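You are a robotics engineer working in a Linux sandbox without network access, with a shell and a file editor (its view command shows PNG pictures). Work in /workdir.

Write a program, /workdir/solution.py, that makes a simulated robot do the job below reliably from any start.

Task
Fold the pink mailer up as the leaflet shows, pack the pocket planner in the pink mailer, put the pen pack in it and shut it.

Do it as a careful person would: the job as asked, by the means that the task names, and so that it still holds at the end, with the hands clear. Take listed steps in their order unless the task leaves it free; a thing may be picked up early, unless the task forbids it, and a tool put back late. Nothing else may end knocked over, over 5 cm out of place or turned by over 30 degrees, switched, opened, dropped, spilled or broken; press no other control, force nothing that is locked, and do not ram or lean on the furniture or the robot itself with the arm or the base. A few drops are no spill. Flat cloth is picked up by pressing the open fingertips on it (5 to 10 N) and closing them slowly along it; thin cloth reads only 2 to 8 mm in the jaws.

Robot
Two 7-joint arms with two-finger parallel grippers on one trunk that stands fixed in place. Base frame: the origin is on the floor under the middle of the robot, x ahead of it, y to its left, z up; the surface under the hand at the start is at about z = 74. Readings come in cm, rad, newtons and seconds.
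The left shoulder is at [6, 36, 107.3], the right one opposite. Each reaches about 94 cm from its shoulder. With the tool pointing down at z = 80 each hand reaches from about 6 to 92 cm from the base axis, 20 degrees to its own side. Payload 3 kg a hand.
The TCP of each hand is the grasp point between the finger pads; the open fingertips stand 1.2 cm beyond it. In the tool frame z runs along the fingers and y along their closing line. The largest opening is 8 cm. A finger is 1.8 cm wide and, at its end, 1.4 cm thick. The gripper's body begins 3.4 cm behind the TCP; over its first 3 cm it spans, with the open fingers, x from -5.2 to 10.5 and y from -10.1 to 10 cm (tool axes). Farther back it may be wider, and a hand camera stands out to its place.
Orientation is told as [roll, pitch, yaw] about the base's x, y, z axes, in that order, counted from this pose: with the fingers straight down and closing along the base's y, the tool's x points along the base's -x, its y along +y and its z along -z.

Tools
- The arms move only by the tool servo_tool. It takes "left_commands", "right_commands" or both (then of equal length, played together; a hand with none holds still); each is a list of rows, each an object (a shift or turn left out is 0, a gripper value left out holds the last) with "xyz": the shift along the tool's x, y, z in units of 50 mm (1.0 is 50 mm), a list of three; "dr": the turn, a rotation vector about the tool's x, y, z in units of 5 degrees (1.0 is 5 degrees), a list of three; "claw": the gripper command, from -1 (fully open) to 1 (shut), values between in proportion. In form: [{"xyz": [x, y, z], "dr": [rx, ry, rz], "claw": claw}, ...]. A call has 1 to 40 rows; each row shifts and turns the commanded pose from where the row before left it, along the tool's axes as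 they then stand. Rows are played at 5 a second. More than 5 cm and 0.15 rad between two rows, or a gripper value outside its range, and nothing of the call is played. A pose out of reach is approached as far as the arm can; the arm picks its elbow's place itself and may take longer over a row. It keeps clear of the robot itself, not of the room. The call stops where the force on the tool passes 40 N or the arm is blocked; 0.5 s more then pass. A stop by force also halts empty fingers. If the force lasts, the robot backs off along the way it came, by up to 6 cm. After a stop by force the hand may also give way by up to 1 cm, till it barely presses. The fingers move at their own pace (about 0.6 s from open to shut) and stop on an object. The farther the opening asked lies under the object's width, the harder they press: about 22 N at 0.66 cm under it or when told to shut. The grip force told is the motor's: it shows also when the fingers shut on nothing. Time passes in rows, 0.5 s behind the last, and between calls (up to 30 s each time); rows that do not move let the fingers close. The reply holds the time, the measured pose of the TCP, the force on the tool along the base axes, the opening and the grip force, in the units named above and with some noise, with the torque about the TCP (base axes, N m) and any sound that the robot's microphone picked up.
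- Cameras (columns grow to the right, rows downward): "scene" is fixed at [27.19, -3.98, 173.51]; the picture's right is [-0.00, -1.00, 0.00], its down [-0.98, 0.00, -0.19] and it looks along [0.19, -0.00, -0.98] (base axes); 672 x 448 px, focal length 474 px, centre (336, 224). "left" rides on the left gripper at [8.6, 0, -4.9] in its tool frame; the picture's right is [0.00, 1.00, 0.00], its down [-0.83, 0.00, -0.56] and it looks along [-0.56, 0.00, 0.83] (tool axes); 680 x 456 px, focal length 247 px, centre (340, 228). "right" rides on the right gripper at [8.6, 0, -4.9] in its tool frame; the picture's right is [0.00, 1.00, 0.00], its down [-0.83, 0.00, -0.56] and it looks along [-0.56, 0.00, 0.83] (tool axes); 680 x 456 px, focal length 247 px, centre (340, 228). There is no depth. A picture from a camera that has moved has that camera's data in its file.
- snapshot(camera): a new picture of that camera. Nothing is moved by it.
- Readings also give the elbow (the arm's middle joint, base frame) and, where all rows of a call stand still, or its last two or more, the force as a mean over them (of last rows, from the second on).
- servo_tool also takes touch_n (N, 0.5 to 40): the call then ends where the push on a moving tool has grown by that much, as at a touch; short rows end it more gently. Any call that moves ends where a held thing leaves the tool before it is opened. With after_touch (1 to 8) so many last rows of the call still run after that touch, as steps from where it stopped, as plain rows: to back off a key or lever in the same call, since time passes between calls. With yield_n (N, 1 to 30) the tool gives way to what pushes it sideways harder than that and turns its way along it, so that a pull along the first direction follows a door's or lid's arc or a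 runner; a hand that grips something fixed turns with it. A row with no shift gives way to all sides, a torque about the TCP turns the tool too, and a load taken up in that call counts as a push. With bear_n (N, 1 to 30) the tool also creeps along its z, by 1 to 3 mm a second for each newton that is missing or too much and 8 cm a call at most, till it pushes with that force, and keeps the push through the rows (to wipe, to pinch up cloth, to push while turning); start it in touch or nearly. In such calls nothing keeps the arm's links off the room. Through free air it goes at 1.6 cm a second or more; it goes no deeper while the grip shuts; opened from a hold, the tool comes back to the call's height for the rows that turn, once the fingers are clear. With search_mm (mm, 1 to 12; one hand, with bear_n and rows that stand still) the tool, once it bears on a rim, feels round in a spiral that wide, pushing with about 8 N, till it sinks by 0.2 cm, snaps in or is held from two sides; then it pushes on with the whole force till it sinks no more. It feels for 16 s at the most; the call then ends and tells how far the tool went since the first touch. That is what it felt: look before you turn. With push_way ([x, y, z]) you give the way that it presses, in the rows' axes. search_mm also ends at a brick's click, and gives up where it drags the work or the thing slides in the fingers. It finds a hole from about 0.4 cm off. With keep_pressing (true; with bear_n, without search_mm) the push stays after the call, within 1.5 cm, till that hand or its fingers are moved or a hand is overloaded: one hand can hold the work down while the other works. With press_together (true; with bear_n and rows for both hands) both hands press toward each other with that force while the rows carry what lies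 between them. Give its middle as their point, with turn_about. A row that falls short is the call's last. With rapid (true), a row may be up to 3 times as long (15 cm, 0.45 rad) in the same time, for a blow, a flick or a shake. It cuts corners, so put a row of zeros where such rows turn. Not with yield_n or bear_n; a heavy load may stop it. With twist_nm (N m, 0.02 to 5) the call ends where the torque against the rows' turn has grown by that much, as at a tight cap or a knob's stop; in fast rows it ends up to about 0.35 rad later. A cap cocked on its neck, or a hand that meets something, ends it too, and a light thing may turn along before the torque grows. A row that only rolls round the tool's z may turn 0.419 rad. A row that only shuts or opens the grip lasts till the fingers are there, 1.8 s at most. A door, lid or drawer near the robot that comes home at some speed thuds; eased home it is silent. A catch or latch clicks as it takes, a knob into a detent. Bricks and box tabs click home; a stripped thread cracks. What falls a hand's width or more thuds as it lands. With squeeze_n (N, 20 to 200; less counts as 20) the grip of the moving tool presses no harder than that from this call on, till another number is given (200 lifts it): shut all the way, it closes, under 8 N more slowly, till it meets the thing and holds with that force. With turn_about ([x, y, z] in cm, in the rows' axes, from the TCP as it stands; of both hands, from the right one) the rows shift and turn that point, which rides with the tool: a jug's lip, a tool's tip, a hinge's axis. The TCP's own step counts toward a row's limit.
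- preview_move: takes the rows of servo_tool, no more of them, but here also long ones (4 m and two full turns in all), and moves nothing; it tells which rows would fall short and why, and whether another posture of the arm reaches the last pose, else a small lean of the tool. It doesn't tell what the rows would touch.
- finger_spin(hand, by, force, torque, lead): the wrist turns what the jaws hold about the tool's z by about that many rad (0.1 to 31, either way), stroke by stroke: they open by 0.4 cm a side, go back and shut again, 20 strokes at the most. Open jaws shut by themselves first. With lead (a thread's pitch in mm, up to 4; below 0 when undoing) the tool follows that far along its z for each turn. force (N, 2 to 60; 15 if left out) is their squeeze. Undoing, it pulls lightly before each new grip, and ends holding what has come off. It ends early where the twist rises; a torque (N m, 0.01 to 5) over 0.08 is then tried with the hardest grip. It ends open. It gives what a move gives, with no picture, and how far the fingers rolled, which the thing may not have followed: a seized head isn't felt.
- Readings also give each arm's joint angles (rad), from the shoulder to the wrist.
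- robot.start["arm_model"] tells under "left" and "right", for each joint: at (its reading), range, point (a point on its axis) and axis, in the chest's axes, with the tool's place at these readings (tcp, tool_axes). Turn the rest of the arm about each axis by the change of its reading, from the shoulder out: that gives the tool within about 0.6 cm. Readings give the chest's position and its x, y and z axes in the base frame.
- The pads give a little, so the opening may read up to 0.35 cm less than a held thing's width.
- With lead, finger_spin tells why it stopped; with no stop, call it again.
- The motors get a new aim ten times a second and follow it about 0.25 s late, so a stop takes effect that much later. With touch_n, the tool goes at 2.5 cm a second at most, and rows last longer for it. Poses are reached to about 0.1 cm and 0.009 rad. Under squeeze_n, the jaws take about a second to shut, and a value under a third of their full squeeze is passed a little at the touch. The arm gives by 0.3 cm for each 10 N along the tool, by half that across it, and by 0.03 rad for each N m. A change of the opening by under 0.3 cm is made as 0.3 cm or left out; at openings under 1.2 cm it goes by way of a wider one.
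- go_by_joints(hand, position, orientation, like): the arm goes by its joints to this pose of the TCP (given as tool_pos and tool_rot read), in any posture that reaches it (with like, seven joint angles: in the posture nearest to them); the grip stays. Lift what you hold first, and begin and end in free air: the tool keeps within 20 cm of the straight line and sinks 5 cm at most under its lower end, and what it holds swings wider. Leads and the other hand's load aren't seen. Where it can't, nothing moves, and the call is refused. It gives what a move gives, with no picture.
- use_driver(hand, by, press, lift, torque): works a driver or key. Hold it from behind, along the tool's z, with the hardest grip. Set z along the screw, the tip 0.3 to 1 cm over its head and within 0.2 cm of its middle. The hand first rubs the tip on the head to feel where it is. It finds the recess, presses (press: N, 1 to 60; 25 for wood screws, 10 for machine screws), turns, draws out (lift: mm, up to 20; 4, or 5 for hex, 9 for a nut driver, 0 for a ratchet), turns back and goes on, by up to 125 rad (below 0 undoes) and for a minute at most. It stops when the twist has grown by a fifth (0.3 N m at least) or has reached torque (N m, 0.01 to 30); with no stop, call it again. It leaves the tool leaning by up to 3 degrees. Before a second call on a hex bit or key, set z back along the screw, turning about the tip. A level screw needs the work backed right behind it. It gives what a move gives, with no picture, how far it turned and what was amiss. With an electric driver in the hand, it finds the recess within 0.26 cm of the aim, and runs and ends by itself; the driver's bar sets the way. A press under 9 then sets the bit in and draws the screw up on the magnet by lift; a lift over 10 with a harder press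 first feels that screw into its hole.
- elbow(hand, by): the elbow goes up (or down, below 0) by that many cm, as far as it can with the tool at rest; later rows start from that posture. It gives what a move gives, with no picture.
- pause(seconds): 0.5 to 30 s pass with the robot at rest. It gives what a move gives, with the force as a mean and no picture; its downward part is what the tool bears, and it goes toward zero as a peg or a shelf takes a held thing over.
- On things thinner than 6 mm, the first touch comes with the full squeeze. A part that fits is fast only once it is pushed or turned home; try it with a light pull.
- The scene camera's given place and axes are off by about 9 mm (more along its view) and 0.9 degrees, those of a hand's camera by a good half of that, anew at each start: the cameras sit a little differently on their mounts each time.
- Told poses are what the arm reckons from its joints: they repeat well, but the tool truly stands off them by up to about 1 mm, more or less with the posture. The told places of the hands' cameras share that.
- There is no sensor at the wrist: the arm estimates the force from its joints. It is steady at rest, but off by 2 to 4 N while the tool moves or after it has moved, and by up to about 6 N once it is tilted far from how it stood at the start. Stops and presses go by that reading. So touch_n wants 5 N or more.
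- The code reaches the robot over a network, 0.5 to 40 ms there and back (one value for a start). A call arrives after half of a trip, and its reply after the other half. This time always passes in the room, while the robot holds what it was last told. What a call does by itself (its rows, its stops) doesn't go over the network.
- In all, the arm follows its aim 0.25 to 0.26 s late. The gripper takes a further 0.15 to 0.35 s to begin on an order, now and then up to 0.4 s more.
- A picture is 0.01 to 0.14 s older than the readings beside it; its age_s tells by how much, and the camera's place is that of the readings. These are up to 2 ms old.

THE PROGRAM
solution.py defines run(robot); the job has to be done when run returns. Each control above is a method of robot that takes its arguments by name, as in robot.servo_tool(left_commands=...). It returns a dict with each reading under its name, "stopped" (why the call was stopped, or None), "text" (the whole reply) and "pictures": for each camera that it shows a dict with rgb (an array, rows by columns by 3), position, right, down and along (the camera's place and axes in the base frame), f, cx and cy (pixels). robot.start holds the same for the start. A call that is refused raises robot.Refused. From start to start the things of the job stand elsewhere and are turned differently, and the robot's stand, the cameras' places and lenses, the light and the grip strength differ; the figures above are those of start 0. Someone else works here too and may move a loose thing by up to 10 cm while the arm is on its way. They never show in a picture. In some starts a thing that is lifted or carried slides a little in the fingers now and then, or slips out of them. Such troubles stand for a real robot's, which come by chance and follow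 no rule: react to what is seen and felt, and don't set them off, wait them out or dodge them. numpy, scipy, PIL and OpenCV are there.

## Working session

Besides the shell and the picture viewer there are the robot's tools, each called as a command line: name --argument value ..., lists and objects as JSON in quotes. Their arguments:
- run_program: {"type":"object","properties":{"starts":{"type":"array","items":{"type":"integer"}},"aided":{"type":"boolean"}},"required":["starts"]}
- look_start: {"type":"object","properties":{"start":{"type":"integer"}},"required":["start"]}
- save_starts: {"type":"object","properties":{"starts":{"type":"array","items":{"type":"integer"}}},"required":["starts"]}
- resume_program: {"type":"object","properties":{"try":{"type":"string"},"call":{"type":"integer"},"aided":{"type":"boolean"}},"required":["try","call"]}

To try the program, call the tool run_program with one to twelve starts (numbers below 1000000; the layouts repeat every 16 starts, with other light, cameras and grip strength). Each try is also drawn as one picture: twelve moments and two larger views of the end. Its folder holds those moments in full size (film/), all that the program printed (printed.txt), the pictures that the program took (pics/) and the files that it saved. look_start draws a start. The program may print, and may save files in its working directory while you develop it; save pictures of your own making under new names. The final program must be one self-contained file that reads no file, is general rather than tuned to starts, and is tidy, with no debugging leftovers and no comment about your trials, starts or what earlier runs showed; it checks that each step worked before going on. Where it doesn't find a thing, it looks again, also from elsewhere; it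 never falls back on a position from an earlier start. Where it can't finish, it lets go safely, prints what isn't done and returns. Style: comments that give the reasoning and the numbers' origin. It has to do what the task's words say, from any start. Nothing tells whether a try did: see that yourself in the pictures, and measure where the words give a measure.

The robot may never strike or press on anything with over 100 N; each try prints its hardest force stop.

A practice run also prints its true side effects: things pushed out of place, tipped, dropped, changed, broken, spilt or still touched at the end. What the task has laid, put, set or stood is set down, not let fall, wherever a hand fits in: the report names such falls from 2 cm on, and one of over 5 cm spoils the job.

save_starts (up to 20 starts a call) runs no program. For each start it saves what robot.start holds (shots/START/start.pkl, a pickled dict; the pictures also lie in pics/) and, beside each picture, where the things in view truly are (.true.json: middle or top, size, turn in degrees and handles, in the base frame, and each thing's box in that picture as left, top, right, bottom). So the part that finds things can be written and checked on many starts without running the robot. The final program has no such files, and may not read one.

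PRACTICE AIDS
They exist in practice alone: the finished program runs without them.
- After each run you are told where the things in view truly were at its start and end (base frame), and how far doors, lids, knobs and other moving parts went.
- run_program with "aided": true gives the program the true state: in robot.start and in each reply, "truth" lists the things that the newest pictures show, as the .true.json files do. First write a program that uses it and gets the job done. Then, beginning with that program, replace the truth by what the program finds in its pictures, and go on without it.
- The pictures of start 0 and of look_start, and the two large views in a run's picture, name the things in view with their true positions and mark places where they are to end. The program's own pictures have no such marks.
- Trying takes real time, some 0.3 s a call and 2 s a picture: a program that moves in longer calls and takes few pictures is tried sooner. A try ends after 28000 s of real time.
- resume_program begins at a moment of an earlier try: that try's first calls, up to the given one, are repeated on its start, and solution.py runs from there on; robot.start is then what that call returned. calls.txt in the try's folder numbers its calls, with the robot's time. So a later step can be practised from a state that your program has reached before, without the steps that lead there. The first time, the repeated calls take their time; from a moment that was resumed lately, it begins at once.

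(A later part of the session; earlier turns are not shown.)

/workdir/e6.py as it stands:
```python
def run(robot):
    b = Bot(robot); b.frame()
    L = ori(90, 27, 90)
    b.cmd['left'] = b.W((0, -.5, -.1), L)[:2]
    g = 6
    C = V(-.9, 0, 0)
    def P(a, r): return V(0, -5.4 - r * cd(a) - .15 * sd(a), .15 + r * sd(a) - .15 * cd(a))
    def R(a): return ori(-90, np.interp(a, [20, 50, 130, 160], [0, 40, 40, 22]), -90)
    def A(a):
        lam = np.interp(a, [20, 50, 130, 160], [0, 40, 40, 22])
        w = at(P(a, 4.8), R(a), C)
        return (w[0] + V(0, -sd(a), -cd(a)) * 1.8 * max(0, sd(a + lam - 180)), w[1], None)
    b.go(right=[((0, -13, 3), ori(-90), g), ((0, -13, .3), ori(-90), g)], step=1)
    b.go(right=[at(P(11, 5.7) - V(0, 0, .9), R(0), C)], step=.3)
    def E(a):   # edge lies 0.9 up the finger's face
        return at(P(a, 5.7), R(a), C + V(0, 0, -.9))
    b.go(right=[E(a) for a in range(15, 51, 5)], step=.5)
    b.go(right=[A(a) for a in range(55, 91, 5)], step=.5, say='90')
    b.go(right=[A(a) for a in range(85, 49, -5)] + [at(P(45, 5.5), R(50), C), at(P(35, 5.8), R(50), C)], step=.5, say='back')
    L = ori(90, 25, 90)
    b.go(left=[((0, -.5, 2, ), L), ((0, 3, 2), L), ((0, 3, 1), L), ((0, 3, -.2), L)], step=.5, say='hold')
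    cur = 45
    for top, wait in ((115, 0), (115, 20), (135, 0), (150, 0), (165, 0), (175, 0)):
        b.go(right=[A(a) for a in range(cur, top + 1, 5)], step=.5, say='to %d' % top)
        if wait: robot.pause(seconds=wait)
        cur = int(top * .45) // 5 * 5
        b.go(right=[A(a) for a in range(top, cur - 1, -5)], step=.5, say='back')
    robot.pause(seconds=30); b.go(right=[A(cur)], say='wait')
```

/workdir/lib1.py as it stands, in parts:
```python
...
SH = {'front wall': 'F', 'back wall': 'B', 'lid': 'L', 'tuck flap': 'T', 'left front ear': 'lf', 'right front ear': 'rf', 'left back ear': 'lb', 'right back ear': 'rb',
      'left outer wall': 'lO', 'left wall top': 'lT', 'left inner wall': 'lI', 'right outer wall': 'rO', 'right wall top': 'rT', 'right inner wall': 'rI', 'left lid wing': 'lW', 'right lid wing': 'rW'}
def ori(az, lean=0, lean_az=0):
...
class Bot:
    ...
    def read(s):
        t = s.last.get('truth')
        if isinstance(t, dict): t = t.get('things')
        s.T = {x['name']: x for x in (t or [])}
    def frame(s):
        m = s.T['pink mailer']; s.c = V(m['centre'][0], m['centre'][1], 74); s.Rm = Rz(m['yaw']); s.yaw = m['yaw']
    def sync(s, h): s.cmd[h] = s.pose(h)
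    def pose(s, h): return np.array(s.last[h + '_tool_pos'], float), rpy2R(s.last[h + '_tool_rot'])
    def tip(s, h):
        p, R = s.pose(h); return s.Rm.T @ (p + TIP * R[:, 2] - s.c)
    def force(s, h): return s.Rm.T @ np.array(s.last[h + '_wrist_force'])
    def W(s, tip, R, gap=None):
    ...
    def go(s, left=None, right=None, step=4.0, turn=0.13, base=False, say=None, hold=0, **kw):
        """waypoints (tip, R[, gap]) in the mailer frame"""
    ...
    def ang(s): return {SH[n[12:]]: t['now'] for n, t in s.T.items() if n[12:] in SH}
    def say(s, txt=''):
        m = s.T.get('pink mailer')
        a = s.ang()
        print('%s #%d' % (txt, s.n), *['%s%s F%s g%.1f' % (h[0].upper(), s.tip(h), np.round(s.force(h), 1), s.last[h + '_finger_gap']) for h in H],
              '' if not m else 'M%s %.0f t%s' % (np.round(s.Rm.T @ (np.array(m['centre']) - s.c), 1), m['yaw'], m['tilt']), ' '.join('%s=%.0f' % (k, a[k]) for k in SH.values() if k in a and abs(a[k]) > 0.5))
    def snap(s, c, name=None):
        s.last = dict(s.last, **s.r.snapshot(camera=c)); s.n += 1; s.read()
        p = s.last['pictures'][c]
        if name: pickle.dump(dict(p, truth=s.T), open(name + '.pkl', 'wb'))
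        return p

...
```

resume_program --try "011_start1" --call 17 --aided true

```text
start 1: the program ran to its end; ended at 146 s after 21 calls; force stops 0; side effects: order box is still touched; picture: runs/014_start1/film.png
truly, at the start (base frame, cm): pink mailer middle [54.0, 7.7, 74.1], turned 6.0 degrees; pocket planner middle [54.4, -24.8, 75.2], turned -108.0 degrees; pink mailer inside top [54.0, 8.1, 74.3], turned 6.0 degrees; pen pack middle [63.6, -28.1, 75.2], turned -113.0 degrees; pink mailer back wall middle [53.1, 16.1, 74.1], turned to -0.0 degrees (shut 90.0, open 0.0); pink mailer lid middle [52.2, 24.2, 74.1], turned to -0.0 degrees (shut 90.0, open 0.0); pink mailer left back ear middle [42.3, 14.7, 74.1], turned to 0.0 degrees (shut 90.0, open 0.0); pink mailer right back ear middle [63.9, 17.1, 74.1], turned to 0.0 degrees (shut 90.0, open 0.0); pink mailer left lid wing middle [42.4, 23.2, 74.1], turned to 0.0 degrees (shut 90.0, open 0.0); pink mailer right lid wing middle [62.0, 25.3, 74.1], turned to 0.0 degrees (shut 90.0, open 0.0); pink mailer left outer wall middle [42.3, 6.4, 74.1], turned to -0.0 degrees (shut 90.0, open 0.0); pink mailer tuck flap middle [51.3, 32.0, 74.1], turned to -0.0 degrees (shut 90.0, open 0.0); pink mailer right outer wall middle [65.8, 9.1, 74.1], turned to -0.0 degrees (shut 90.0, open 0.0); pink mailer left wall top middle [39.0, 6.1, 74.1], turned to 0.0 degrees (shut 90.0, open 0.0); pink mailer front wall middle [54.9, -0.5, 74.1], turned to 0.0 degrees (shut 90.0, open 0.0); pink mailer right wall top middle [69.0, 9.4, 74.1], turned to 0.0 degrees (shut 90.0, open 0.0)
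truly, at the end (base frame, cm): pink mailer middle [54.2, 7.9, 74.1], turned 6.0 degrees; pocket planner middle [54.4, -24.8, 75.2], turned -108.0 degrees; pink mailer inside top [54.2, 8.3, 74.3], turned 6.0 degrees; pen pack middle [63.6, -28.1, 75.2], turned -113.0 degrees; pink mailer front wall middle [54.8, 2.5, 77.1], turned to 89.6 degrees (shut 90.0, open 0.0); pink mailer back wall middle [53.3, 16.2, 74.2], turned to 0.0 degrees (shut 90.0, open 0.0); pink mailer left front ear middle [44.6, 0.0, 77.0], turned to -34.7 degrees (shut 90.0, open 0.0); pink mailer right front ear middle [65.3, 2.3, 77.0], turned to -34.7 degrees (shut 90.0, open 0.0); pink mailer left back ear middle [42.5, 14.9, 74.2], turned to 0.0 degrees (shut 90.0, open 0.0); pink mailer right back ear middle [64.1, 17.2, 74.2], turned to 0.0 degrees (shut 90.0, open 0.0); pink mailer left outer wall middle [42.5, 6.6, 74.2], turned to 0.0 degrees (shut 90.0, open 0.0); pink mailer right outer wall middle [66.0, 9.1, 74.2], turned to 0.0 degrees (shut 90.0, open 0.0); pink mailer lid middle [52.4, 24.3, 74.2], turned to -0.0 degrees (shut 90.0, open 0.0); pink mailer left wall top middle [39.2, 6.2, 74.2], turned to -0.0 degrees (shut 90.0, open 0.0); pink mailer right wall top middle [69.2, 9.5, 74.2], turned to -0.0 degrees (shut 90.0, open 0.0); pink mailer left lid wing middle [42.6, 23.3, 74.2], turned to -0.0 degrees (shut 90.0, open 0.0)
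truly, parts that move: pink mailer back wall turns from 90 (shut) to 0 (open) degrees: -0 at the start, -0 to 0.1 on the way, 0 at the end; pink mailer lid turns from 90 (shut) to 0 (open) degrees: -0 at the start, -0 to -0 on the way, -0 at the end; pink mailer left back ear turns from 90 (shut) to 0 (open) degrees: 0 at the start, 0 to 0 on the way, 0 at the end; pink mailer right back ear turns from 90 (shut) to 0 (open) degrees: 0 at the start, 0 to 0 on the way, 0 at the end; pink mailer left lid wing turns from 90 (shut) to 0 (open) degrees: 0 at the start, 0 to 0 on the way, -0 at the end; pink mailer right lid wing turns from 90 (shut) to 0 (open) degrees: 0 at the start, 0 to 0 on the way, 0 at the end; pink mailer left outer wall turns from 90 (shut) to 0 (open) degrees: -0 at the start, -0 to -0 on the way, 0 at the end; pink mailer tuck flap turns from 90 (shut) to 0 (open) degrees: -0 at the start, -0 to -0 on the way, -0 at the end
90 #4 L[-0.1  -0.54  0.75] F[-3.4  4.3 18.4] g6.0 R[-0.03 -6.28  4.49] F[ 1.5 -3.4 -1.9] g6.0 M[0.  0.  0.1] 6 t0 F=89
back #5 L[-0.1  -0.54  0.75] F[-3.1  4.7 18.5] g6.0 R[ -0.03 -10.9    2.78] F[ 1.3 -0.1 -1.7] g6.0 M[0.  0.  0.1] 6 t0 F=43
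hold #6 L[-0.14  2.84  0.71] F[-6.1  0.2 20.9] g6.0 R[ -0.04 -10.91   2.79] F[ 0.9  0.1 -1.7] g6.0 M[0.  0.  0.1] 6 t0 F=43
to 115 #7 L[-0.13  2.84  0.71] F[-6.3  0.5 21.3] g6.0 R[-0.02 -4.26  4.06] F[ 0.7 -2.8  0.6] g6.0 M[0.  0.  0.1] 6 t0 F=114
back #8 L[-0.12  2.84  0.71] F[-5.8  0.8 21.5] g6.0 R[-0.03 -9.28  3.17] F[ 0.2  0.4 -0.5] g6.0 M[0.  0.  0.1] 6 t0 F=57
to 115 #9 L[-0.11  2.84  0.71] F[-5.4  0.3 20.7] g6.0 R[ 0.02 -4.26  4.09] F[-0.2 -3.1  0.1] g6.0 M[0.  0.  0.1] 6 t0 F=114
back #10 L[-0.07  2.86  0.7 ] F[-4.8  0.5 21.1] g6.0 R[-0.   -9.31  3.18] F[-0.3 -0.3 -1.1] g6.0 M[ 0.1 -0.   0.1] 6 t0 F=67
to 135 #11 L[-0.06  2.86  0.7 ] F[-3.9 -1.  20.1] g6.0 R[-0.01 -2.92  3.18] F[-0.8 -2.6 -1.2] g6.0 M[ 0.1 -0.   0.1] 6 t0 F=134
back #12 L[-0.06  2.86  0.69] F[-4.2  1.5 20.8] g6.0 R[-0.01 -8.63  3.64] F[ 0.8 -0.1 -0.7] g6.0 M[ 0.1 -0.   0.1] 6 t0 F=72
to 150 #13 L[-0.05  2.85  0.69] F[-3.   0.6 19.2] g6.0 R[ 0.13 -2.46  2.68] F[-0.6 -8.5  8. ] g6.0 M[ 0.1 -0.   0.1] 6 t0 F=143 lf=-17 rf=-17
back #14 L[-0.04  2.86  0.69] F[-4.2  1.8 21.4] g6.0 R[ 0.02 -8.21  3.87] F[ 0.6  0.  -1. ] g6.0 M[ 0.1 -0.   0.1] 6 t0 F=78 lf=-6 rf=-6
to 165 #15 L[-0.01  2.87  0.69] F[-2.4  1.6 19.6] g6.0 R[ 0.06 -2.09  2.2 ] F[ -6.  -10.8  16.1] g6.0 M[0.1 0.1 0.1] 6 t0 F=152 lf=-42 rf=-42
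back #16 L[-0.    2.87  0.69] F[-3.1  1.6 20.4] g6.0 R[-0.04 -7.87  4.11] F[ 1.6 -0.2 -1.3] g6.0 M[0.1 0.1 0.1] 6 t0 F=84 lf=-27 rf=-27
to 175 #17 L[0.01 2.87 0.7 ] F[-2.2  1.2 19.6] g6.0 R[ 0.06 -1.82  1.65] F[-5.7 -9.8 14.8] g6.0 M[0.1 0.1 0.1] 6 t0 F=159 lf=-72 rf=-72
back #18 L[0.01 2.87 0.69] F[-3.   1.5 20.7] g6.0 R[-0.   -7.43  4.19] F[ 0.3 -0.5 -1.6] g6.0 M[0.1 0.1 0.1] 6 t0 F=90 lf=-35 rf=-35
wait #19 L[0.03 2.86 0.71] F[-0.9 -0.7 19.8] g6.0 R[ 0.02 -7.5   4.23] F[ 0.3 -0.6 -2.2] g6.0 M[0.1 0.1 0.1] 6 t0 F=90 lf=-35 rf=-35
```

```bash
cd /workdir; python3 - <<'E'
s=open('e6.py').read()
i=s.index("    cur = 45")
s=s[:i]+'''    cur = 45
    for top, wait in ((135, 0), (135, 0), (135, 0), (135, 5), (135, 10), (135, 30), (135, 60), (135, 120)):
        b.go(right=[A(a) for a in range(cur, top + 1, 5)], step=.5)
        t = b.ang()['F']
        for w in [30] * (wait // 30) + [wait % 30]:
            if w: robot.pause(seconds=w)
        cur = 60
        b.go(right=[A(a) for a in range(top, cur - 1, -5)], step=.5)
        print(top, wait, t, b.ang(), b.last['time_s'])
    robot.pause(seconds=30); b.go(right=[A(cur)], say='wait')
'''
open('e6.py','w').write(s)
E
cat lib1.py e6.py > solution.py
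```

```text
(no output)
```

resume_program --try "011_start1" --call 17 --aided true

```text
start 1: the program ran to its end; ended at 366 s after 33 calls; force stops 0; side effects: order box is still touched; picture: runs/015_start1/film.png
truly, at the start (base frame, cm): pink mailer middle [54.0, 7.7, 74.1], turned 6.0 degrees; pocket planner middle [54.4, -24.8, 75.2], turned -108.0 degrees; pink mailer inside top [54.0, 8.1, 74.3], turned 6.0 degrees; pen pack middle [63.6, -28.1, 75.2], turned -113.0 degrees; pink mailer back wall middle [53.1, 16.1, 74.1], turned to -0.0 degrees (shut 90.0, open 0.0); pink mailer lid middle [52.2, 24.2, 74.1], turned to -0.0 degrees (shut 90.0, open 0.0); pink mailer left back ear middle [42.3, 14.7, 74.1], turned to 0.0 degrees (shut 90.0, open 0.0); pink mailer right back ear middle [63.9, 17.1, 74.1], turned to 0.0 degrees (shut 90.0, open 0.0); pink mailer left lid wing middle [42.4, 23.2, 74.1], turned to 0.0 degrees (shut 90.0, open 0.0); pink mailer right lid wing middle [62.0, 25.3, 74.1], turned to 0.0 degrees (shut 90.0, open 0.0); pink mailer left outer wall middle [42.3, 6.4, 74.1], turned to -0.0 degrees (shut 90.0, open 0.0); pink mailer tuck flap middle [51.3, 32.0, 74.1], turned to -0.0 degrees (shut 90.0, open 0.0); pink mailer right outer wall middle [65.8, 9.1, 74.1], turned to -0.0 degrees (shut 90.0, open 0.0); pink mailer left wall top middle [39.0, 6.1, 74.1], turned to 0.0 degrees (shut 90.0, open 0.0); pink mailer front wall middle [54.9, -0.5, 74.1], turned to 0.0 degrees (shut 90.0, open 0.0); pink mailer right wall top middle [69.0, 9.4, 74.1], turned to 0.0 degrees (shut 90.0, open 0.0)
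truly, at the end (base frame, cm): pink mailer middle [54.2, 7.9, 74.1], turned 6.0 degrees; pocket planner middle [54.4, -24.8, 75.2], turned -108.0 degrees; pink mailer inside top [54.2, 8.3, 74.3], turned 6.0 degrees; pen pack middle [63.6, -28.1, 75.2], turned -113.0 degrees; pink mailer front wall middle [54.9, 2.0, 77.0], turned to 79.7 degrees (shut 90.0, open 0.0); pink mailer back wall middle [53.4, 16.2, 74.1], turned to 0.0 degrees (shut 90.0, open 0.0); pink mailer left front ear middle [44.1, 0.8, 76.9], turned to -0.5 degrees (shut 90.0, open 0.0); pink mailer right front ear middle [65.7, 3.1, 76.9], turned to -0.5 degrees (shut 90.0, open 0.0); pink mailer left back ear middle [42.6, 14.9, 74.2], turned to 0.1 degrees (shut 90.0, open 0.0); pink mailer right back ear middle [64.2, 17.2, 74.2], turned to 0.0 degrees (shut 90.0, open 0.0); pink mailer left outer wall middle [42.5, 6.6, 74.2], turned to 0.0 degrees (shut 90.0, open 0.0); pink mailer right outer wall middle [66.0, 9.1, 74.2], turned to 0.0 degrees (shut 90.0, open 0.0); pink mailer lid middle [52.5, 24.3, 74.2], turned to -0.0 degrees (shut 90.0, open 0.0); pink mailer left wall top middle [39.2, 6.3, 74.2], turned to -0.0 degrees (shut 90.0, open 0.0); pink mailer right wall top middle [69.2, 9.5, 74.2], turned to -0.0 degrees (shut 90.0, open 0.0); pink mailer left lid wing middle [42.7, 23.3, 74.2], turned to -0.0 degrees (shut 90.0, open 0.0)
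truly, parts that move: pink mailer back wall turns from 90 (shut) to 0 (open) degrees: -0 at the start, -0 to 0.1 on the way, 0 at the end; pink mailer lid turns from 90 (shut) to 0 (open) degrees: -0 at the start, -0 to -0 on the way, -0 at the end; pink mailer left back ear turns from 90 (shut) to 0 (open) degrees: 0 at the start, 0 to 0.1 on the way, 0.1 at the end; pink mailer right back ear turns from 90 (shut) to 0 (open) degrees: 0 at the start, 0 to 0 on the way, 0 at the end; pink mailer left lid wing turns from 90 (shut) to 0 (open) degrees: 0 at the start, 0 to 0 on the way, -0 at the end; pink mailer right lid wing turns from 90 (shut) to 0 (open) degrees: 0 at the start, 0 to 0 on the way, 0 at the end; pink mailer left outer wall turns from 90 (shut) to 0 (open) degrees: -0 at the start, -0 to -0 on the way, 0 at the end; pink mailer tuck flap turns from 90 (shut) to 0 (open) degrees: -0 at the start, -0 to -0 on the way, -0 at the end
90 #4 L[-0.1  -0.57  0.74] F[-3.   4.4 18.8] g6.0 R[ 0.04 -6.31  4.51] F[ 1.4 -3.2 -2.2] g6.0 M[0.  0.  0.1] 6 t0 F=89
back #5 L[-0.1  -0.57  0.75] F[-3.1  4.3 19.3] g6.0 R[ -0.02 -10.91   2.77] F[ 1.7 -0.4 -1.5] g6.0 M[0.  0.  0.1] 6 t0 F=43
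hold #6 L[-0.21  2.82  0.69] F[-6.   0.5 21.4] g6.0 R[ -0.02 -10.91   2.78] F[ 1.4 -0.1 -1.8] g6.0 M[0.  0.  0.1] 6 t0 F=43
135 0 134.3 {'F': 68.1, 'B': 0.0, 'lf': -0.2, 'rf': -0.2, 'lb': 0.0, 'rb': 0.0, 'lO': 0.0, 'rO': 0.0, 'L': -0.0, 'lT': -0.0, 'rT': -0.0, 'lW': 0.0} 53.0
135 0 133.7 {'F': 71.6, 'B': 0.0, 'lf': -0.2, 'rf': -0.2, 'lb': 0.0, 'rb': 0.0, 'lO': 0.0, 'rO': 0.0, 'L': -0.0, 'lT': -0.0, 'rT': -0.0, 'lW': -0.0} 60.5
135 0 133.8 {'F': 73.9, 'B': 0.0, 'lf': -0.2, 'rf': -0.2, 'lb': 0.0, 'rb': 0.0, 'lO': 0.0, 'rO': 0.0, 'L': -0.0, 'lT': -0.0, 'rT': -0.0, 'lW': -0.0} 67.9
135 5 134.3 {'F': 79.1, 'B': 0.0, 'lf': -0.4, 'rf': -0.4, 'lb': 0.0, 'rb': 0.0, 'lO': 0.0, 'rO': 0.0, 'L': -0.0, 'lT': -0.0, 'rT': -0.0, 'lW': -0.0} 80.9
135 10 134.1 {'F': 79.6, 'B': 0.0, 'lf': -0.4, 'rf': -0.4, 'lb': 0.0, 'rb': 0.0, 'lO': 0.0, 'rO': 0.0, 'L': -0.0, 'lT': -0.0, 'rT': -0.0, 'lW': -0.0} 98.9
135 30 134.0 {'F': 79.6, 'B': 0.1, 'lf': -0.4, 'rf': -0.4, 'lb': 0.0, 'rb': 0.0, 'lO': 0.0, 'rO': 0.0, 'L': -0.0, 'lT': -0.0, 'rT': -0.0, 'lW': -0.0} 136.8
135 60 134.2 {'F': 79.6, 'B': 0.0, 'lf': -0.5, 'rf': -0.5, 'lb': 0.1, 'rb': 0.0, 'lO': 0.0, 'rO': 0.0, 'L': -0.0, 'lT': -0.0, 'rT': -0.0, 'lW': -0.0} 205.3
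135 120 133.6 {'F': 79.8, 'B': 0.0, 'lf': -0.5, 'rf': -0.5, 'lb': 0.1, 'rb': 0.0, 'lO': 0.0, 'rO': 0.0, 'L': -0.0, 'lT': -0.0, 'rT': -0.0, 'lW': -0.0} 334.8
wait #23 L[0.01 2.82 0.71] F[-0.9 -0.8 19.5] g6.0 R[-0.   -8.62  3.67] F[ 0.7  0.1 -0.8] g6.0 M[0.1 0.1 0.1] 6 t0 F=80
```

```bash
cd /workdir; cat > mysim.py <<'E'
"""Own rough stand-in (floating hands, hinged blank) for planning; calibrated from practice runs."""
import numpy as np, mujoco, cv2
from scipy.spatial.transform import Rotation as Rot
from scipy.spatial import ConvexHull
R0 = np.diag([-1., 1., -1.]); T = .29
def mir(p): return [(-x, y) for x, y in p]
def sym(p): return p + mir(p)[::-1]
ear = lambda s: [(8.48, s*5.65), (13.02, s*5.65), (13.42, s*6.05), (13.42, s*9.37), (11.02, s*10.8), (8.48, s*10.97)]
PAN = {'floor': (None, (0, 0), None, sym([(8.82, -5.4), (8.82, 5.4)]), 0),
  'front wall': ('floor', (0, -5.4), (-1, 0), sym([(8.48, -5.4), (8.48, -11.15)]), 17),
  'back wall': ('floor', (0, 5.4), (1, 0), sym([(8.48, 5.4), (8.48, 11.3)]), 17),
  'lid': ('back wall', (0, 11.3), (1, 0), sym([(7.67, 11.3), (7.67, 21.78)]), 15.3),
  'tuck flap': ('lid', (0, 21.78), (1, 0), sym([(7.25, 21.78), (7.25, 24.9), (7, 26), (6.2, 26.8), (5.1, 27.08)]), 14.5)}
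for s, n in ((1, 'right'), (-1, 'left')):
    m = (lambda p: p) if s > 0 else mir
    PAN[n + ' front ear'] = ('front wall', (s*8.48, -8.4), (0, -s), m(ear(-1)), 5.4)
    PAN[n + ' back ear'] = ('back wall', (s*8.48, 8.4), (0, -s), m(ear(1)), 5.4)
    PAN[n + ' outer wall'] = ('floor', (s*8.82, 0), (0, -s), m([(8.82, -5.49), (14.72, -5.49), (14.72, 5.49), (8.82, 5.49)]), 10.8)
    PAN[n + ' wall top'] = (n + ' outer wall', (s*14.72, 0), (0, -s), m([(14.72, -5.03), (15.39, -5.03), (15.39, 5.03), (14.72, 5.03)]), 10)
    PAN[n + ' inner wall'] = (n + ' wall top', (s*15.39, 0), (0, -s), m([(15.39, -5.03), (21.07, -4.77), (21.07, 4.77), (15.39, 5.03)]), 10)
    PAN[n + ' lid wing'] = ('lid', (s*7.67, 16.4), (0, -s), m([(7.67, 11.6), (8.8, 11.87), (9.7, 12.41), (10.6, 13.32), (12.68, 15.95), (12.68, 19.4), (7.67, 21.13)]), 9.6)
def box(x0, x1, y0, y1, h0, h1): return [(x, y, 1.23 - h) for x in (x0, x1) for y in (y0, y1) for h in (h0, h1)]
def cyl(r, h0, h1): return [(r*np.cos(a), r*np.sin(a), 1.23 - h) for a in np.arange(12)*np.pi/6 for h in (h0, h1)]
cube = (np.array([(x, y, z) for x in (-1.4, 1.4) for y in (-1.4, 1.4) for z in (-1.4, 1.4)]) @ Rot.from_euler('y', -34, degrees=True).as_matrix().T + (9.4, 0, -6.1)).tolist()
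HAND = {'body': box(-1.9, 1.9, -9.3, 9.3, 4.6, 4.7) + box(-2.1, 2.1, -10.2, 10.2, 5.6, 11) + box(-3.15, 3.15, -3, 3, 12.5, 13.8), 'box': box(-5.2, -2, -1.8, 1.8, 5.7, 9.4), 'cam': cube,
        'rod': box(8, 8.8, -.5, .5, 7.8, 8.6) + box(2.5, 3.3, -.5, .5, 10.8, 11.6), 'wrist': cyl(4.6, 13.8, 30)}
FING = {'tip': box(-.9, .9, 0, 1.4, 0, 1.9), 'mid': box(-.9, .9, .3, 1.4, 1.6, 1.9) + box(-1.05, 1.05, 1.2, 2.65, 3.15, 5)}
def s_(v): return ' '.join('%.6f' % x for x in np.ravel(v))
class Refused(Exception): pass
class Sim:
    Refused = Refused
    def __init__(s, c=(54, 8), yaw=0, ang={}, mu=.35, muf=1., k=.2, items=None, latch=True):
        s.mesh = {}; assets = []; s.k = k; s.latch = latch
        def geom(name, v, extra):
            v = np.array(v, float); s.mesh[name] = v
            assets.append(f'<mesh name="{name}" vertex="{s_(v/100)}"/>')
            return f'<geom name="{name}" type="mesh" mesh="{name}" {extra}/>'
        def body(n):
            par, pv, ax, poly, L = PAN[n]
            v = [(x - pv[0], y - pv[1], z) for x, y in poly for z in (-T/2, T/2)]
            if par is None: x = f'<body name="{n}" pos="{c[0]/100} {c[1]/100} {.74 + T/200}" euler="0 0 {yaw}"><freejoint name="floor"/>'
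            else:
                pp = PAN[par][1]; kk = k*L/17
                lim = '-30 100' if 'top' in n or 'inner' in n else '-100 178'
                x = f'<body name="{n}" pos="{(pv[0]-pp[0])/100} {(pv[1]-pp[1])/100} 0"><joint name="{n}" axis="{ax[0]} {ax[1]} 0" stiffness="{kk}" damping="{kk*.03}" armature="3e-5" range="{lim}"/>'
            return x + geom(n, v, f'density="170" friction="{mu}"') + ''.join(body(q) for q in PAN if PAN[q][0] == n) + '</body>'
        x = body('floor'); act = ''
        for h in ('left', 'right'):
            x += f'<body name="{h}" gravcomp="1"><inertial pos="0 0 0" mass="2" diaginertia=".02 .02 .02"/>' + ''.join(f'<joint name="{h}{i}" type="slide" axis="{s_(np.eye(3)[i])}" stiffness="{(4500,4500,2600)[i]}" damping="250"/>' for i in range(3))
            x += f'<joint name="{h}b" type="ball" stiffness="33" damping="2"/>' + ''.join(geom(f'{h}:{n}', v, 'friction=".5"') for n, v in HAND.items())
            for sg in (1, -1):
                x += f'<body name="{h}f{sg}" gravcomp="1"><inertial pos="0 0 0" mass=".1" diaginertia="1e-4 1e-4 1e-4"/><joint name="{h}f{sg}" type="slide" axis="0 {sg} 0" range="0 .04" damping="150" armature=".5"/>'
                x += ''.join(geom(f'{h}:{n}{sg}', np.array(v)*(1, sg, 1), f'friction="{muf}"') for n, v in FING.items()) + '</body>'
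                act += f'<position name="{h}f{sg}" joint="{h}f{sg}" kp="6600" forcerange="-22 22"/>'
            x += '</body>'
        s.items = items or {}
        for n, (p, sz, yw, ms) in s.items.items():
            x += f'<body name="{n}" pos="{s_(np.array(p)/100)}" euler="0 0 {yw}"><freejoint name="{n}"/>' + geom(n, [(a*sz[0]/2, b*sz[1]/2, d*sz[2]/2) for a in (-1, 1) for b in (-1, 1) for d in (-1, 1)], f'mass="{ms}" friction="{mu}"') + '</body>'
        eq = ''.join(f'<joint joint1="{h}f1" joint2="{h}f-1" solref=".004 1"/>' for h in ('left', 'right'))
        eq += ''.join(f'<connect name="{n}" body1="{n} inner wall" body2="floor" anchor="{sg*.059} 0 0" active="false" solref=".01 1"/>' for sg, n in ((1, 'right'), (-1, 'left')))
        ex = ''.join(f'<exclude body1="{h}f1" body2="{h}f-1"/>' for h in ('left', 'right')) + ''.join(f'<exclude body1="{n} inner wall" body2="{n} outer wall"/>' for n in ('left', 'right'))
        xml = f'''<mujoco><option timestep=".001" integrator="implicitfast" cone="elliptic" impratio="10"><flag multiccd="enable"/></option><default><geom solref=".003 1" solimp=".97 .995 .001"/></default><asset>{"".join(assets)}</asset>
        <worldbody><geom name="table" type="plane" size="2 2 .1" pos="0 0 .74" friction="{mu}"/>{x}</worldbody><actuator>{act}</actuator><equality>{eq}</equality><contact>{ex}</contact></mujoco>'''
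        s.m = m = mujoco.MjModel.from_xml_string(xml); s.d = d = mujoco.MjData(m)
        for sg, n in ((1, 'right'), (-1, 'left')): m.eq_data[m.equality(n).id, 3:6] = (sg*.0815, 0, 0)
        s.J = [n for n in PAN if n != 'floor']; s.qa = np.array([m.joint(n).qposadr[0] for n in s.J]); s.soft = np.ones(len(s.J))
        for n, a in ang.items():
            a, r = a if isinstance(a, tuple) else (a, a)
            i = m.joint(n).qposadr[0]; d.qpos[i] = np.radians(a); m.qpos_spring[i] = np.radians(r)
        s.cmd = {'left': (np.array([55., 30, 105]), R0), 'right': (np.array([55., -25, 105]), R0)}; s.gap = {'left': 8., 'right': 8.}
        s.log = []; s.touch = {}; s.fmax = 0
        for h in s.cmd: s.place(h, *s.cmd[h], 8)
        s.run(20); s.start = s.reply()
    def place(s, h, p, R, gap):
        s.cmd[h] = (p, R); s.gap[h] = gap; s.aim(h, p, R); i = s.m.joint(h + '0').qposadr[0]
        s.d.qpos[i:i+7] = s.m.qpos_spring[i:i+7]; s.d.qpos[i+7:i+9] = gap/200; mujoco.mj_forward(s.m, s.d)
    def aim(s, h, p, R):
        i = s.m.joint(h + '0').qposadr[0]; s.m.qpos_spring[i:i+3] = p/100; s.m.qpos_spring[i+3:i+7] = Rot.from_matrix(R).as_quat(scalar_first=True)
        for sg in (1, -1): s.d.actuator(f'{h}f{sg}').ctrl = (s.gap[h] - (.7 if s.gap[h] < .05 else 0))/200
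    def run(s, n):
        m, d = s.m, s.d
        for _ in range(n):
            mujoco.mj_step(m, d, 20)
            q = np.degrees(d.qpos[s.qa]); r = np.degrees(m.qpos_spring[s.qa]); e = np.maximum(15, 8 + .43*abs(q))
            s.soft += np.where(abs(q - r) > .97*e*s.soft, (.82 - s.soft)*.02/5, 0); e *= s.soft
            m.qpos_spring[s.qa] = np.radians(np.clip(r, q - e, q + e))
            if s.latch:
                for sg, nm in ((1, 'right'), (-1, 'left')):
                    b = d.body(nm + ' inner wall'); f = d.body('floor')
                    p = f.xmat.reshape(3, 3).T @ (b.xpos + b.xmat.reshape(3, 3) @ (sg*.059, 0, 0) - f.xpos)*100
                    if abs(p[0] - sg*8.15) < .25 and abs(p[2]) < .3 and not d.eq_active[m.equality(nm).id]: d.eq_active[m.equality(nm).id] = 1; print('CLICK', nm)
            if round(d.time/.02) % 5 == 0:
                f6 = np.zeros(6)
                for i in range(d.ncon):
                    g = sorted(m.geom(x).name for x in d.contact[i].geom)
                    if ':' in g[0] + g[1] and 'tip' not in g[0] + g[1] or (':' in g[0] and ':' in g[1]):
                        mujoco.mj_contactForce(m, d, i, f6); k = g[0] + '|' + g[1]; s.touch[k] = max(s.touch.get(k, 0), round(float(f6[0]), 1))
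    def force(s, h):
        i = s.m.joint(h + '0').qposadr[0]; j = s.m.joint(h + '0').dofadr[0]
        return (s.d.qpos[i:i+3] - s.m.qpos_spring[i:i+3])*(4500, 4500, 2600) + 250*s.d.qvel[j:j+3]
    def pose(s, h): b = s.d.body(h); return b.xpos*100, b.xmat.reshape(3, 3).copy()
    def reply(s, stopped=None):
        d = s.d; r = {'stopped': stopped, 'text': '', 'time_s': d.time, 'pictures': {}}
        for h in s.cmd:
            p, R = s.pose(h)
            r.update({h + '_tool_pos': list(p), h + '_tool_rot': list(Rot.from_matrix(R @ R0).as_euler('xyz')), h + '_wrist_force': list(s.force(h)), h + '_mean force': list(s.force(h)), h + '_finger_gap': float(d.joint(h + 'f1').qpos[0] + d.joint(h + 'f-1').qpos[0])*100, h + '_grip_force': abs(float(d.actuator(h + 'f1').force[0]))})
        t = [{'name': 'pink mailer ' + n, 'now': float(np.degrees(d.qpos[a]))} for n, a in zip(s.J, s.qa)]
        for n in ['floor'] + list(s.items):
            p, R = s.pose(n); t.append({'name': 'pink mailer' if n == 'floor' else n, 'centre': list(p), 'yaw': float(np.degrees(np.arctan2(R[1, 0], R[0, 0]))), 'tilt': round(float(np.degrees(np.arccos(min(1, R[2, 2])))))})
        r['truth'] = t
        if s.touch: r['text'] = 'touch ' + str(s.touch).replace(':', ' ').replace("'", ''); s.touch = {}
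        s.log.append(d.qpos.copy())
        return r
    def servo_tool(s, left_commands=None, right_commands=None, touch_n=None, **kw):
        C = {h: c for h, c in (('left', left_commands), ('right', right_commands)) if c}; f0 = {h: s.force(h) for h in C}
        for i in range(len(next(iter(C.values())))):
            st = {h: s.cmd[h] for h in C}
            n = 10 if touch_n is None else max(10, int(max(np.linalg.norm(C[h][i].get('xyz', [0]))*5 for h in C)/2.5*50))
            for j in range(1, n + 1):
                for h in C:
                    row = C[h][i]; p, R = st[h]
                    if 'claw' in row: s.gap[h] = (1 - row['claw'])*4
                    s.cmd[h] = (p + R @ np.array(row.get('xyz', [0, 0, 0]))*5*j/n, R @ Rot.from_rotvec(np.radians(row.get('dr', [0, 0, 0]))*5*j/n).as_matrix()); s.aim(h, *s.cmd[h])
                s.run(1)
                for h in s.cmd:
                    f = np.linalg.norm(s.force(h))
                    if f > 40 or (touch_n and h in C and np.linalg.norm(s.force(h) - f0[h]) > touch_n):
                        for g in (C if f <= 40 else [h]): s.cmd[g] = s.pose(g); s.aim(g, *s.cmd[g])
                        s.run(25); return s.reply('%s force in row %d (%s)' % ('limit' if f > 40 else 'touch', i + 1, h))
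        s.run(25); return s.reply()
    def pause(s, seconds): s.run(int(seconds*50)); return s.reply()
    def snapshot(s, camera): return {'pictures': {camera: {}}, 'truth': s.reply()['truth']}
    def save(s): return dict(q=s.d.qpos.copy(), r=s.m.qpos_spring.copy(), eq=s.d.eq_active.copy(), cmd=dict(s.cmd), gap=dict(s.gap), soft=s.soft.copy())
    def load(s, z):
        s.d.qpos[:] = z['q']; s.m.qpos_spring[:] = z['r']; s.d.eq_active[:] = z['eq']; s.cmd = dict(z['cmd']); s.gap = dict(z['gap']); s.soft = z['soft'].copy()
        for h in s.cmd: s.aim(h, *s.cmd[h])
        s.run(5); s.start = s.reply()
    def draw(s, q=None, az=-60, el=25, sc=9, size=(400, 300), look=(0, 2, 8), frame=None):
        d = mujoco.MjData(s.m); d.qpos[:] = s.d.qpos if q is None else q; mujoco.mj_kinematics(s.m, d)
        f = d.body('floor'); F = f.xmat.reshape(3, 3); Y = Rot.from_euler('z', np.arctan2(F[1, 0], F[0, 0])).as_matrix(); o = f.xpos*100*(1, 1, 0) + (0, 0, 74) + Y @ look
        a, e = np.radians([az, el]); w = Y @ (np.cos(a)*np.cos(e), np.sin(a)*np.cos(e), np.sin(e)); u = Y @ (-np.sin(a), np.cos(a), 0); M = np.array([u, -np.cross(w, u), w])
        im = np.full((size[1], size[0], 3), 235, np.uint8); zb = np.full(size[::-1], -1e9); X, Yy = np.meshgrid(np.arange(size[0]), np.arange(size[1]))
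        for n, v in s.mesh.items():
            b = d.body(s.m.geom(n).bodyid[0]); P = (v @ b.xmat.reshape(3, 3).T + b.xpos*100 - o) @ M.T*sc + (size[0]/2, size[1]/2, 0)
            col = np.array((230, 170, 120) if n.startswith('left:') else (130, 210, 130) if n.startswith('right:') else (60, 200, 220) if n in s.items else (170 + 5*(len(n) % 7), 120 + 9*(len(n) % 7), 245))*(.55 if 'tip' in n else 1)
            hull = ConvexHull(P)
            for tri, eq in zip(hull.simplices, hull.equations):
                if eq[2] < .02: continue
                mk = np.zeros(zb.shape, np.uint8); cv2.fillConvexPoly(mk, np.round(P[tri, :2]*8).astype(np.int32), 1, shift=3); ii = np.nonzero(mk)
                z = np.clip(-(eq[0]*X[ii] + eq[1]*Yy[ii] + eq[3])/eq[2], P[tri, 2].min(), P[tri, 2].max()); k = z > zb[ii]; ii = (ii[0][k], ii[1][k]); zb[ii] = z[k]
                im[ii] = col*(.5 + .5*abs(eq[:3] @ (.4, -.5, .77)))
        ed = (abs(np.diff(zb, axis=0, prepend=zb[:1])) > 8) | (abs(np.diff(zb, axis=1, prepend=zb[:, :1])) > 8); im[ed] = im[ed]//2
        return im
    def sheet(s, idx, name='v/a.png', views=((-60, 25),), cols=4, **kw):
        ims = [cv2.putText(s.draw(s.log[i], az, el, **kw), str(i), (5, 15), 0, .5, (0, 0, 0)) for i in idx for az, el in views]
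        ims += [ims[0]*0]*(-len(ims) % cols)
        cv2.imwrite(name, np.vstack([np.hstack(ims[i:i+cols]) for i in range(0, len(ims), cols)]))
E
cat > t1.py <<'E'
import mysim,time
exec(open('lib1.py').read()); 
Bot.overview=lambda s:s.frame()
exec(open('e5.py').read())
S=mysim.Sim(yaw=6); t=time.time(); run(S); print(time.time()-t,S.d.time)
S.start=S.reply()
exec(open('e6.py').read().replace('(135, 0), (135, 0), (135, 0), (135, 5), (135, 10), (135, 30), (135, 60), (135, 120)','(135,0),(135,10),(150,0)').replace('robot.pause(seconds=30);',''))
run(S)
S.sheet([6,10,18,22],size=(330,300))
E
python3 t1.py
```

```text
NOTE ['']
NOTE ['']
NOTE ['']
NOTE ['']
NOTE ['']
NOTE ['']
in #6 L[ 0.   -0.49  0.69] F[ 0.   0.4 20.6] g6.0 R[  0.05 -12.28   0.13] F[-0.  -7.4  1.6] g7.0 M[0.  0.  0.1] 6 t0 
NOTE ['']
roll #7 L[-0.   -0.48  0.69] F[-0.   1.  20.6] g6.0 R[  0.07 -12.18   0.54] F[ 0.5 -5.5  0.4] g7.0 M[-0.   0.   0.1] 6 t0 F=8
NOTE ['']
both #8 L[ 0.   -0.4   0.69] F[ 0.2  4.1 20.6] g6.0 R[ -0.03 -11.98   0.56] F[-0.9 -9.7  1.1] g7.0 M[0.  0.1 0.1] 6 t0 F=8
[ -4.17 -10.8    0.07]
NOTE ['']
B #9 L[ 0.   -0.4   0.69] F[ 0.3  4.5 20.6] g6.0 R[ -0.11 -12.28   0.57] F[ -1.  -10.4   1.2] g7.0 M[0.  0.1 0.1] 6 t0 F=8
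NOTE ['']
lift 14 #10 L[ 0.   -0.41  0.69] F[ 0.2  4.  20.6] g6.0 R[ -0.11 -12.15   0.97] F[-0.1 -4.5  0.1] g7.0 M[0.  0.1 0.1] 6 t0 F=13
NOTE ['']
lift 20 #11 L[ 0.   -0.42  0.69] F[ 0.2  3.6 20.6] g6.0 R[ -0.11 -11.98   1.54] F[-0.1 -4.8  0.5] g7.0 M[0.  0.1 0.1] 6 t0 F=19
NOTE ['']
lift 30 #12 L[ 0.   -0.42  0.69] F[ 0.2  3.2 20.6] g6.0 R[ -0.11 -11.58   2.44] F[-0.1 -4.8  1.2] g7.0 M[0.  0.1 0.1] 6 t0 F=30
NOTE ['']
lift 40 #13 L[ 0.   -0.43  0.69] F[ 0.1  2.9 20.6] g6.0 R[ -0.11 -11.01   3.25] F[-0.1 -4.2  1.5] g7.0 M[0.  0.1 0.1] 6 t0 F=40
NOTE ['']
free #14 L[ 0.   -0.46  0.69] F[ 0.1  1.8 20.6] g6.0 R[ -0.11 -12.79   3.46] F[ 0. -0.  0.] g7.0 M[0.  0.1 0.1] 6 t0 F=16
NOTE ['']
free #15 L[ 0.   -0.48  0.69] F[ 0.   0.6 20.6] g6.0 R[ -0.11 -12.79   3.46] F[ 0. -0.  0.] g7.0 M[0.  0.1 0.1] 6 t0 F=16
13.578197002410889 27.30000000001038Traceback (most recent call last):
  File "/workdir/t1.py", line 7, in <module>
    exec(open('e6.py').read().replace('(135, 0), (135, 0), (135, 0), (135, 5), (135, 10), (135, 30), (135, 60), (135, 120)','(135,0),(135,10),(150,0)').replace('robot.pause(seconds=30);',''))
    ~~~~^^^^^^^^^^^^^^^^^^^^^^^^^^^^^^^^^^^^^^^^^^^^^^^^^^^^^^^^^^^^^^^^^^^^^^^^^^^^^^^^^^^^^^^^^^^^^^^^^^^^^^^^^^^^^^^^^^^^^^^^^^^^^^^^^^^^^^^^^^^^^^^^^^^^^^^^^^^^^^^^^^^^^^^^^^^^^^^^^^^^^^^
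  File "<string>", line 31
    b.go(right=[A(cur)], say='wait')
                                    ^
IndentationError: unindent does not match any outer indentation level
```

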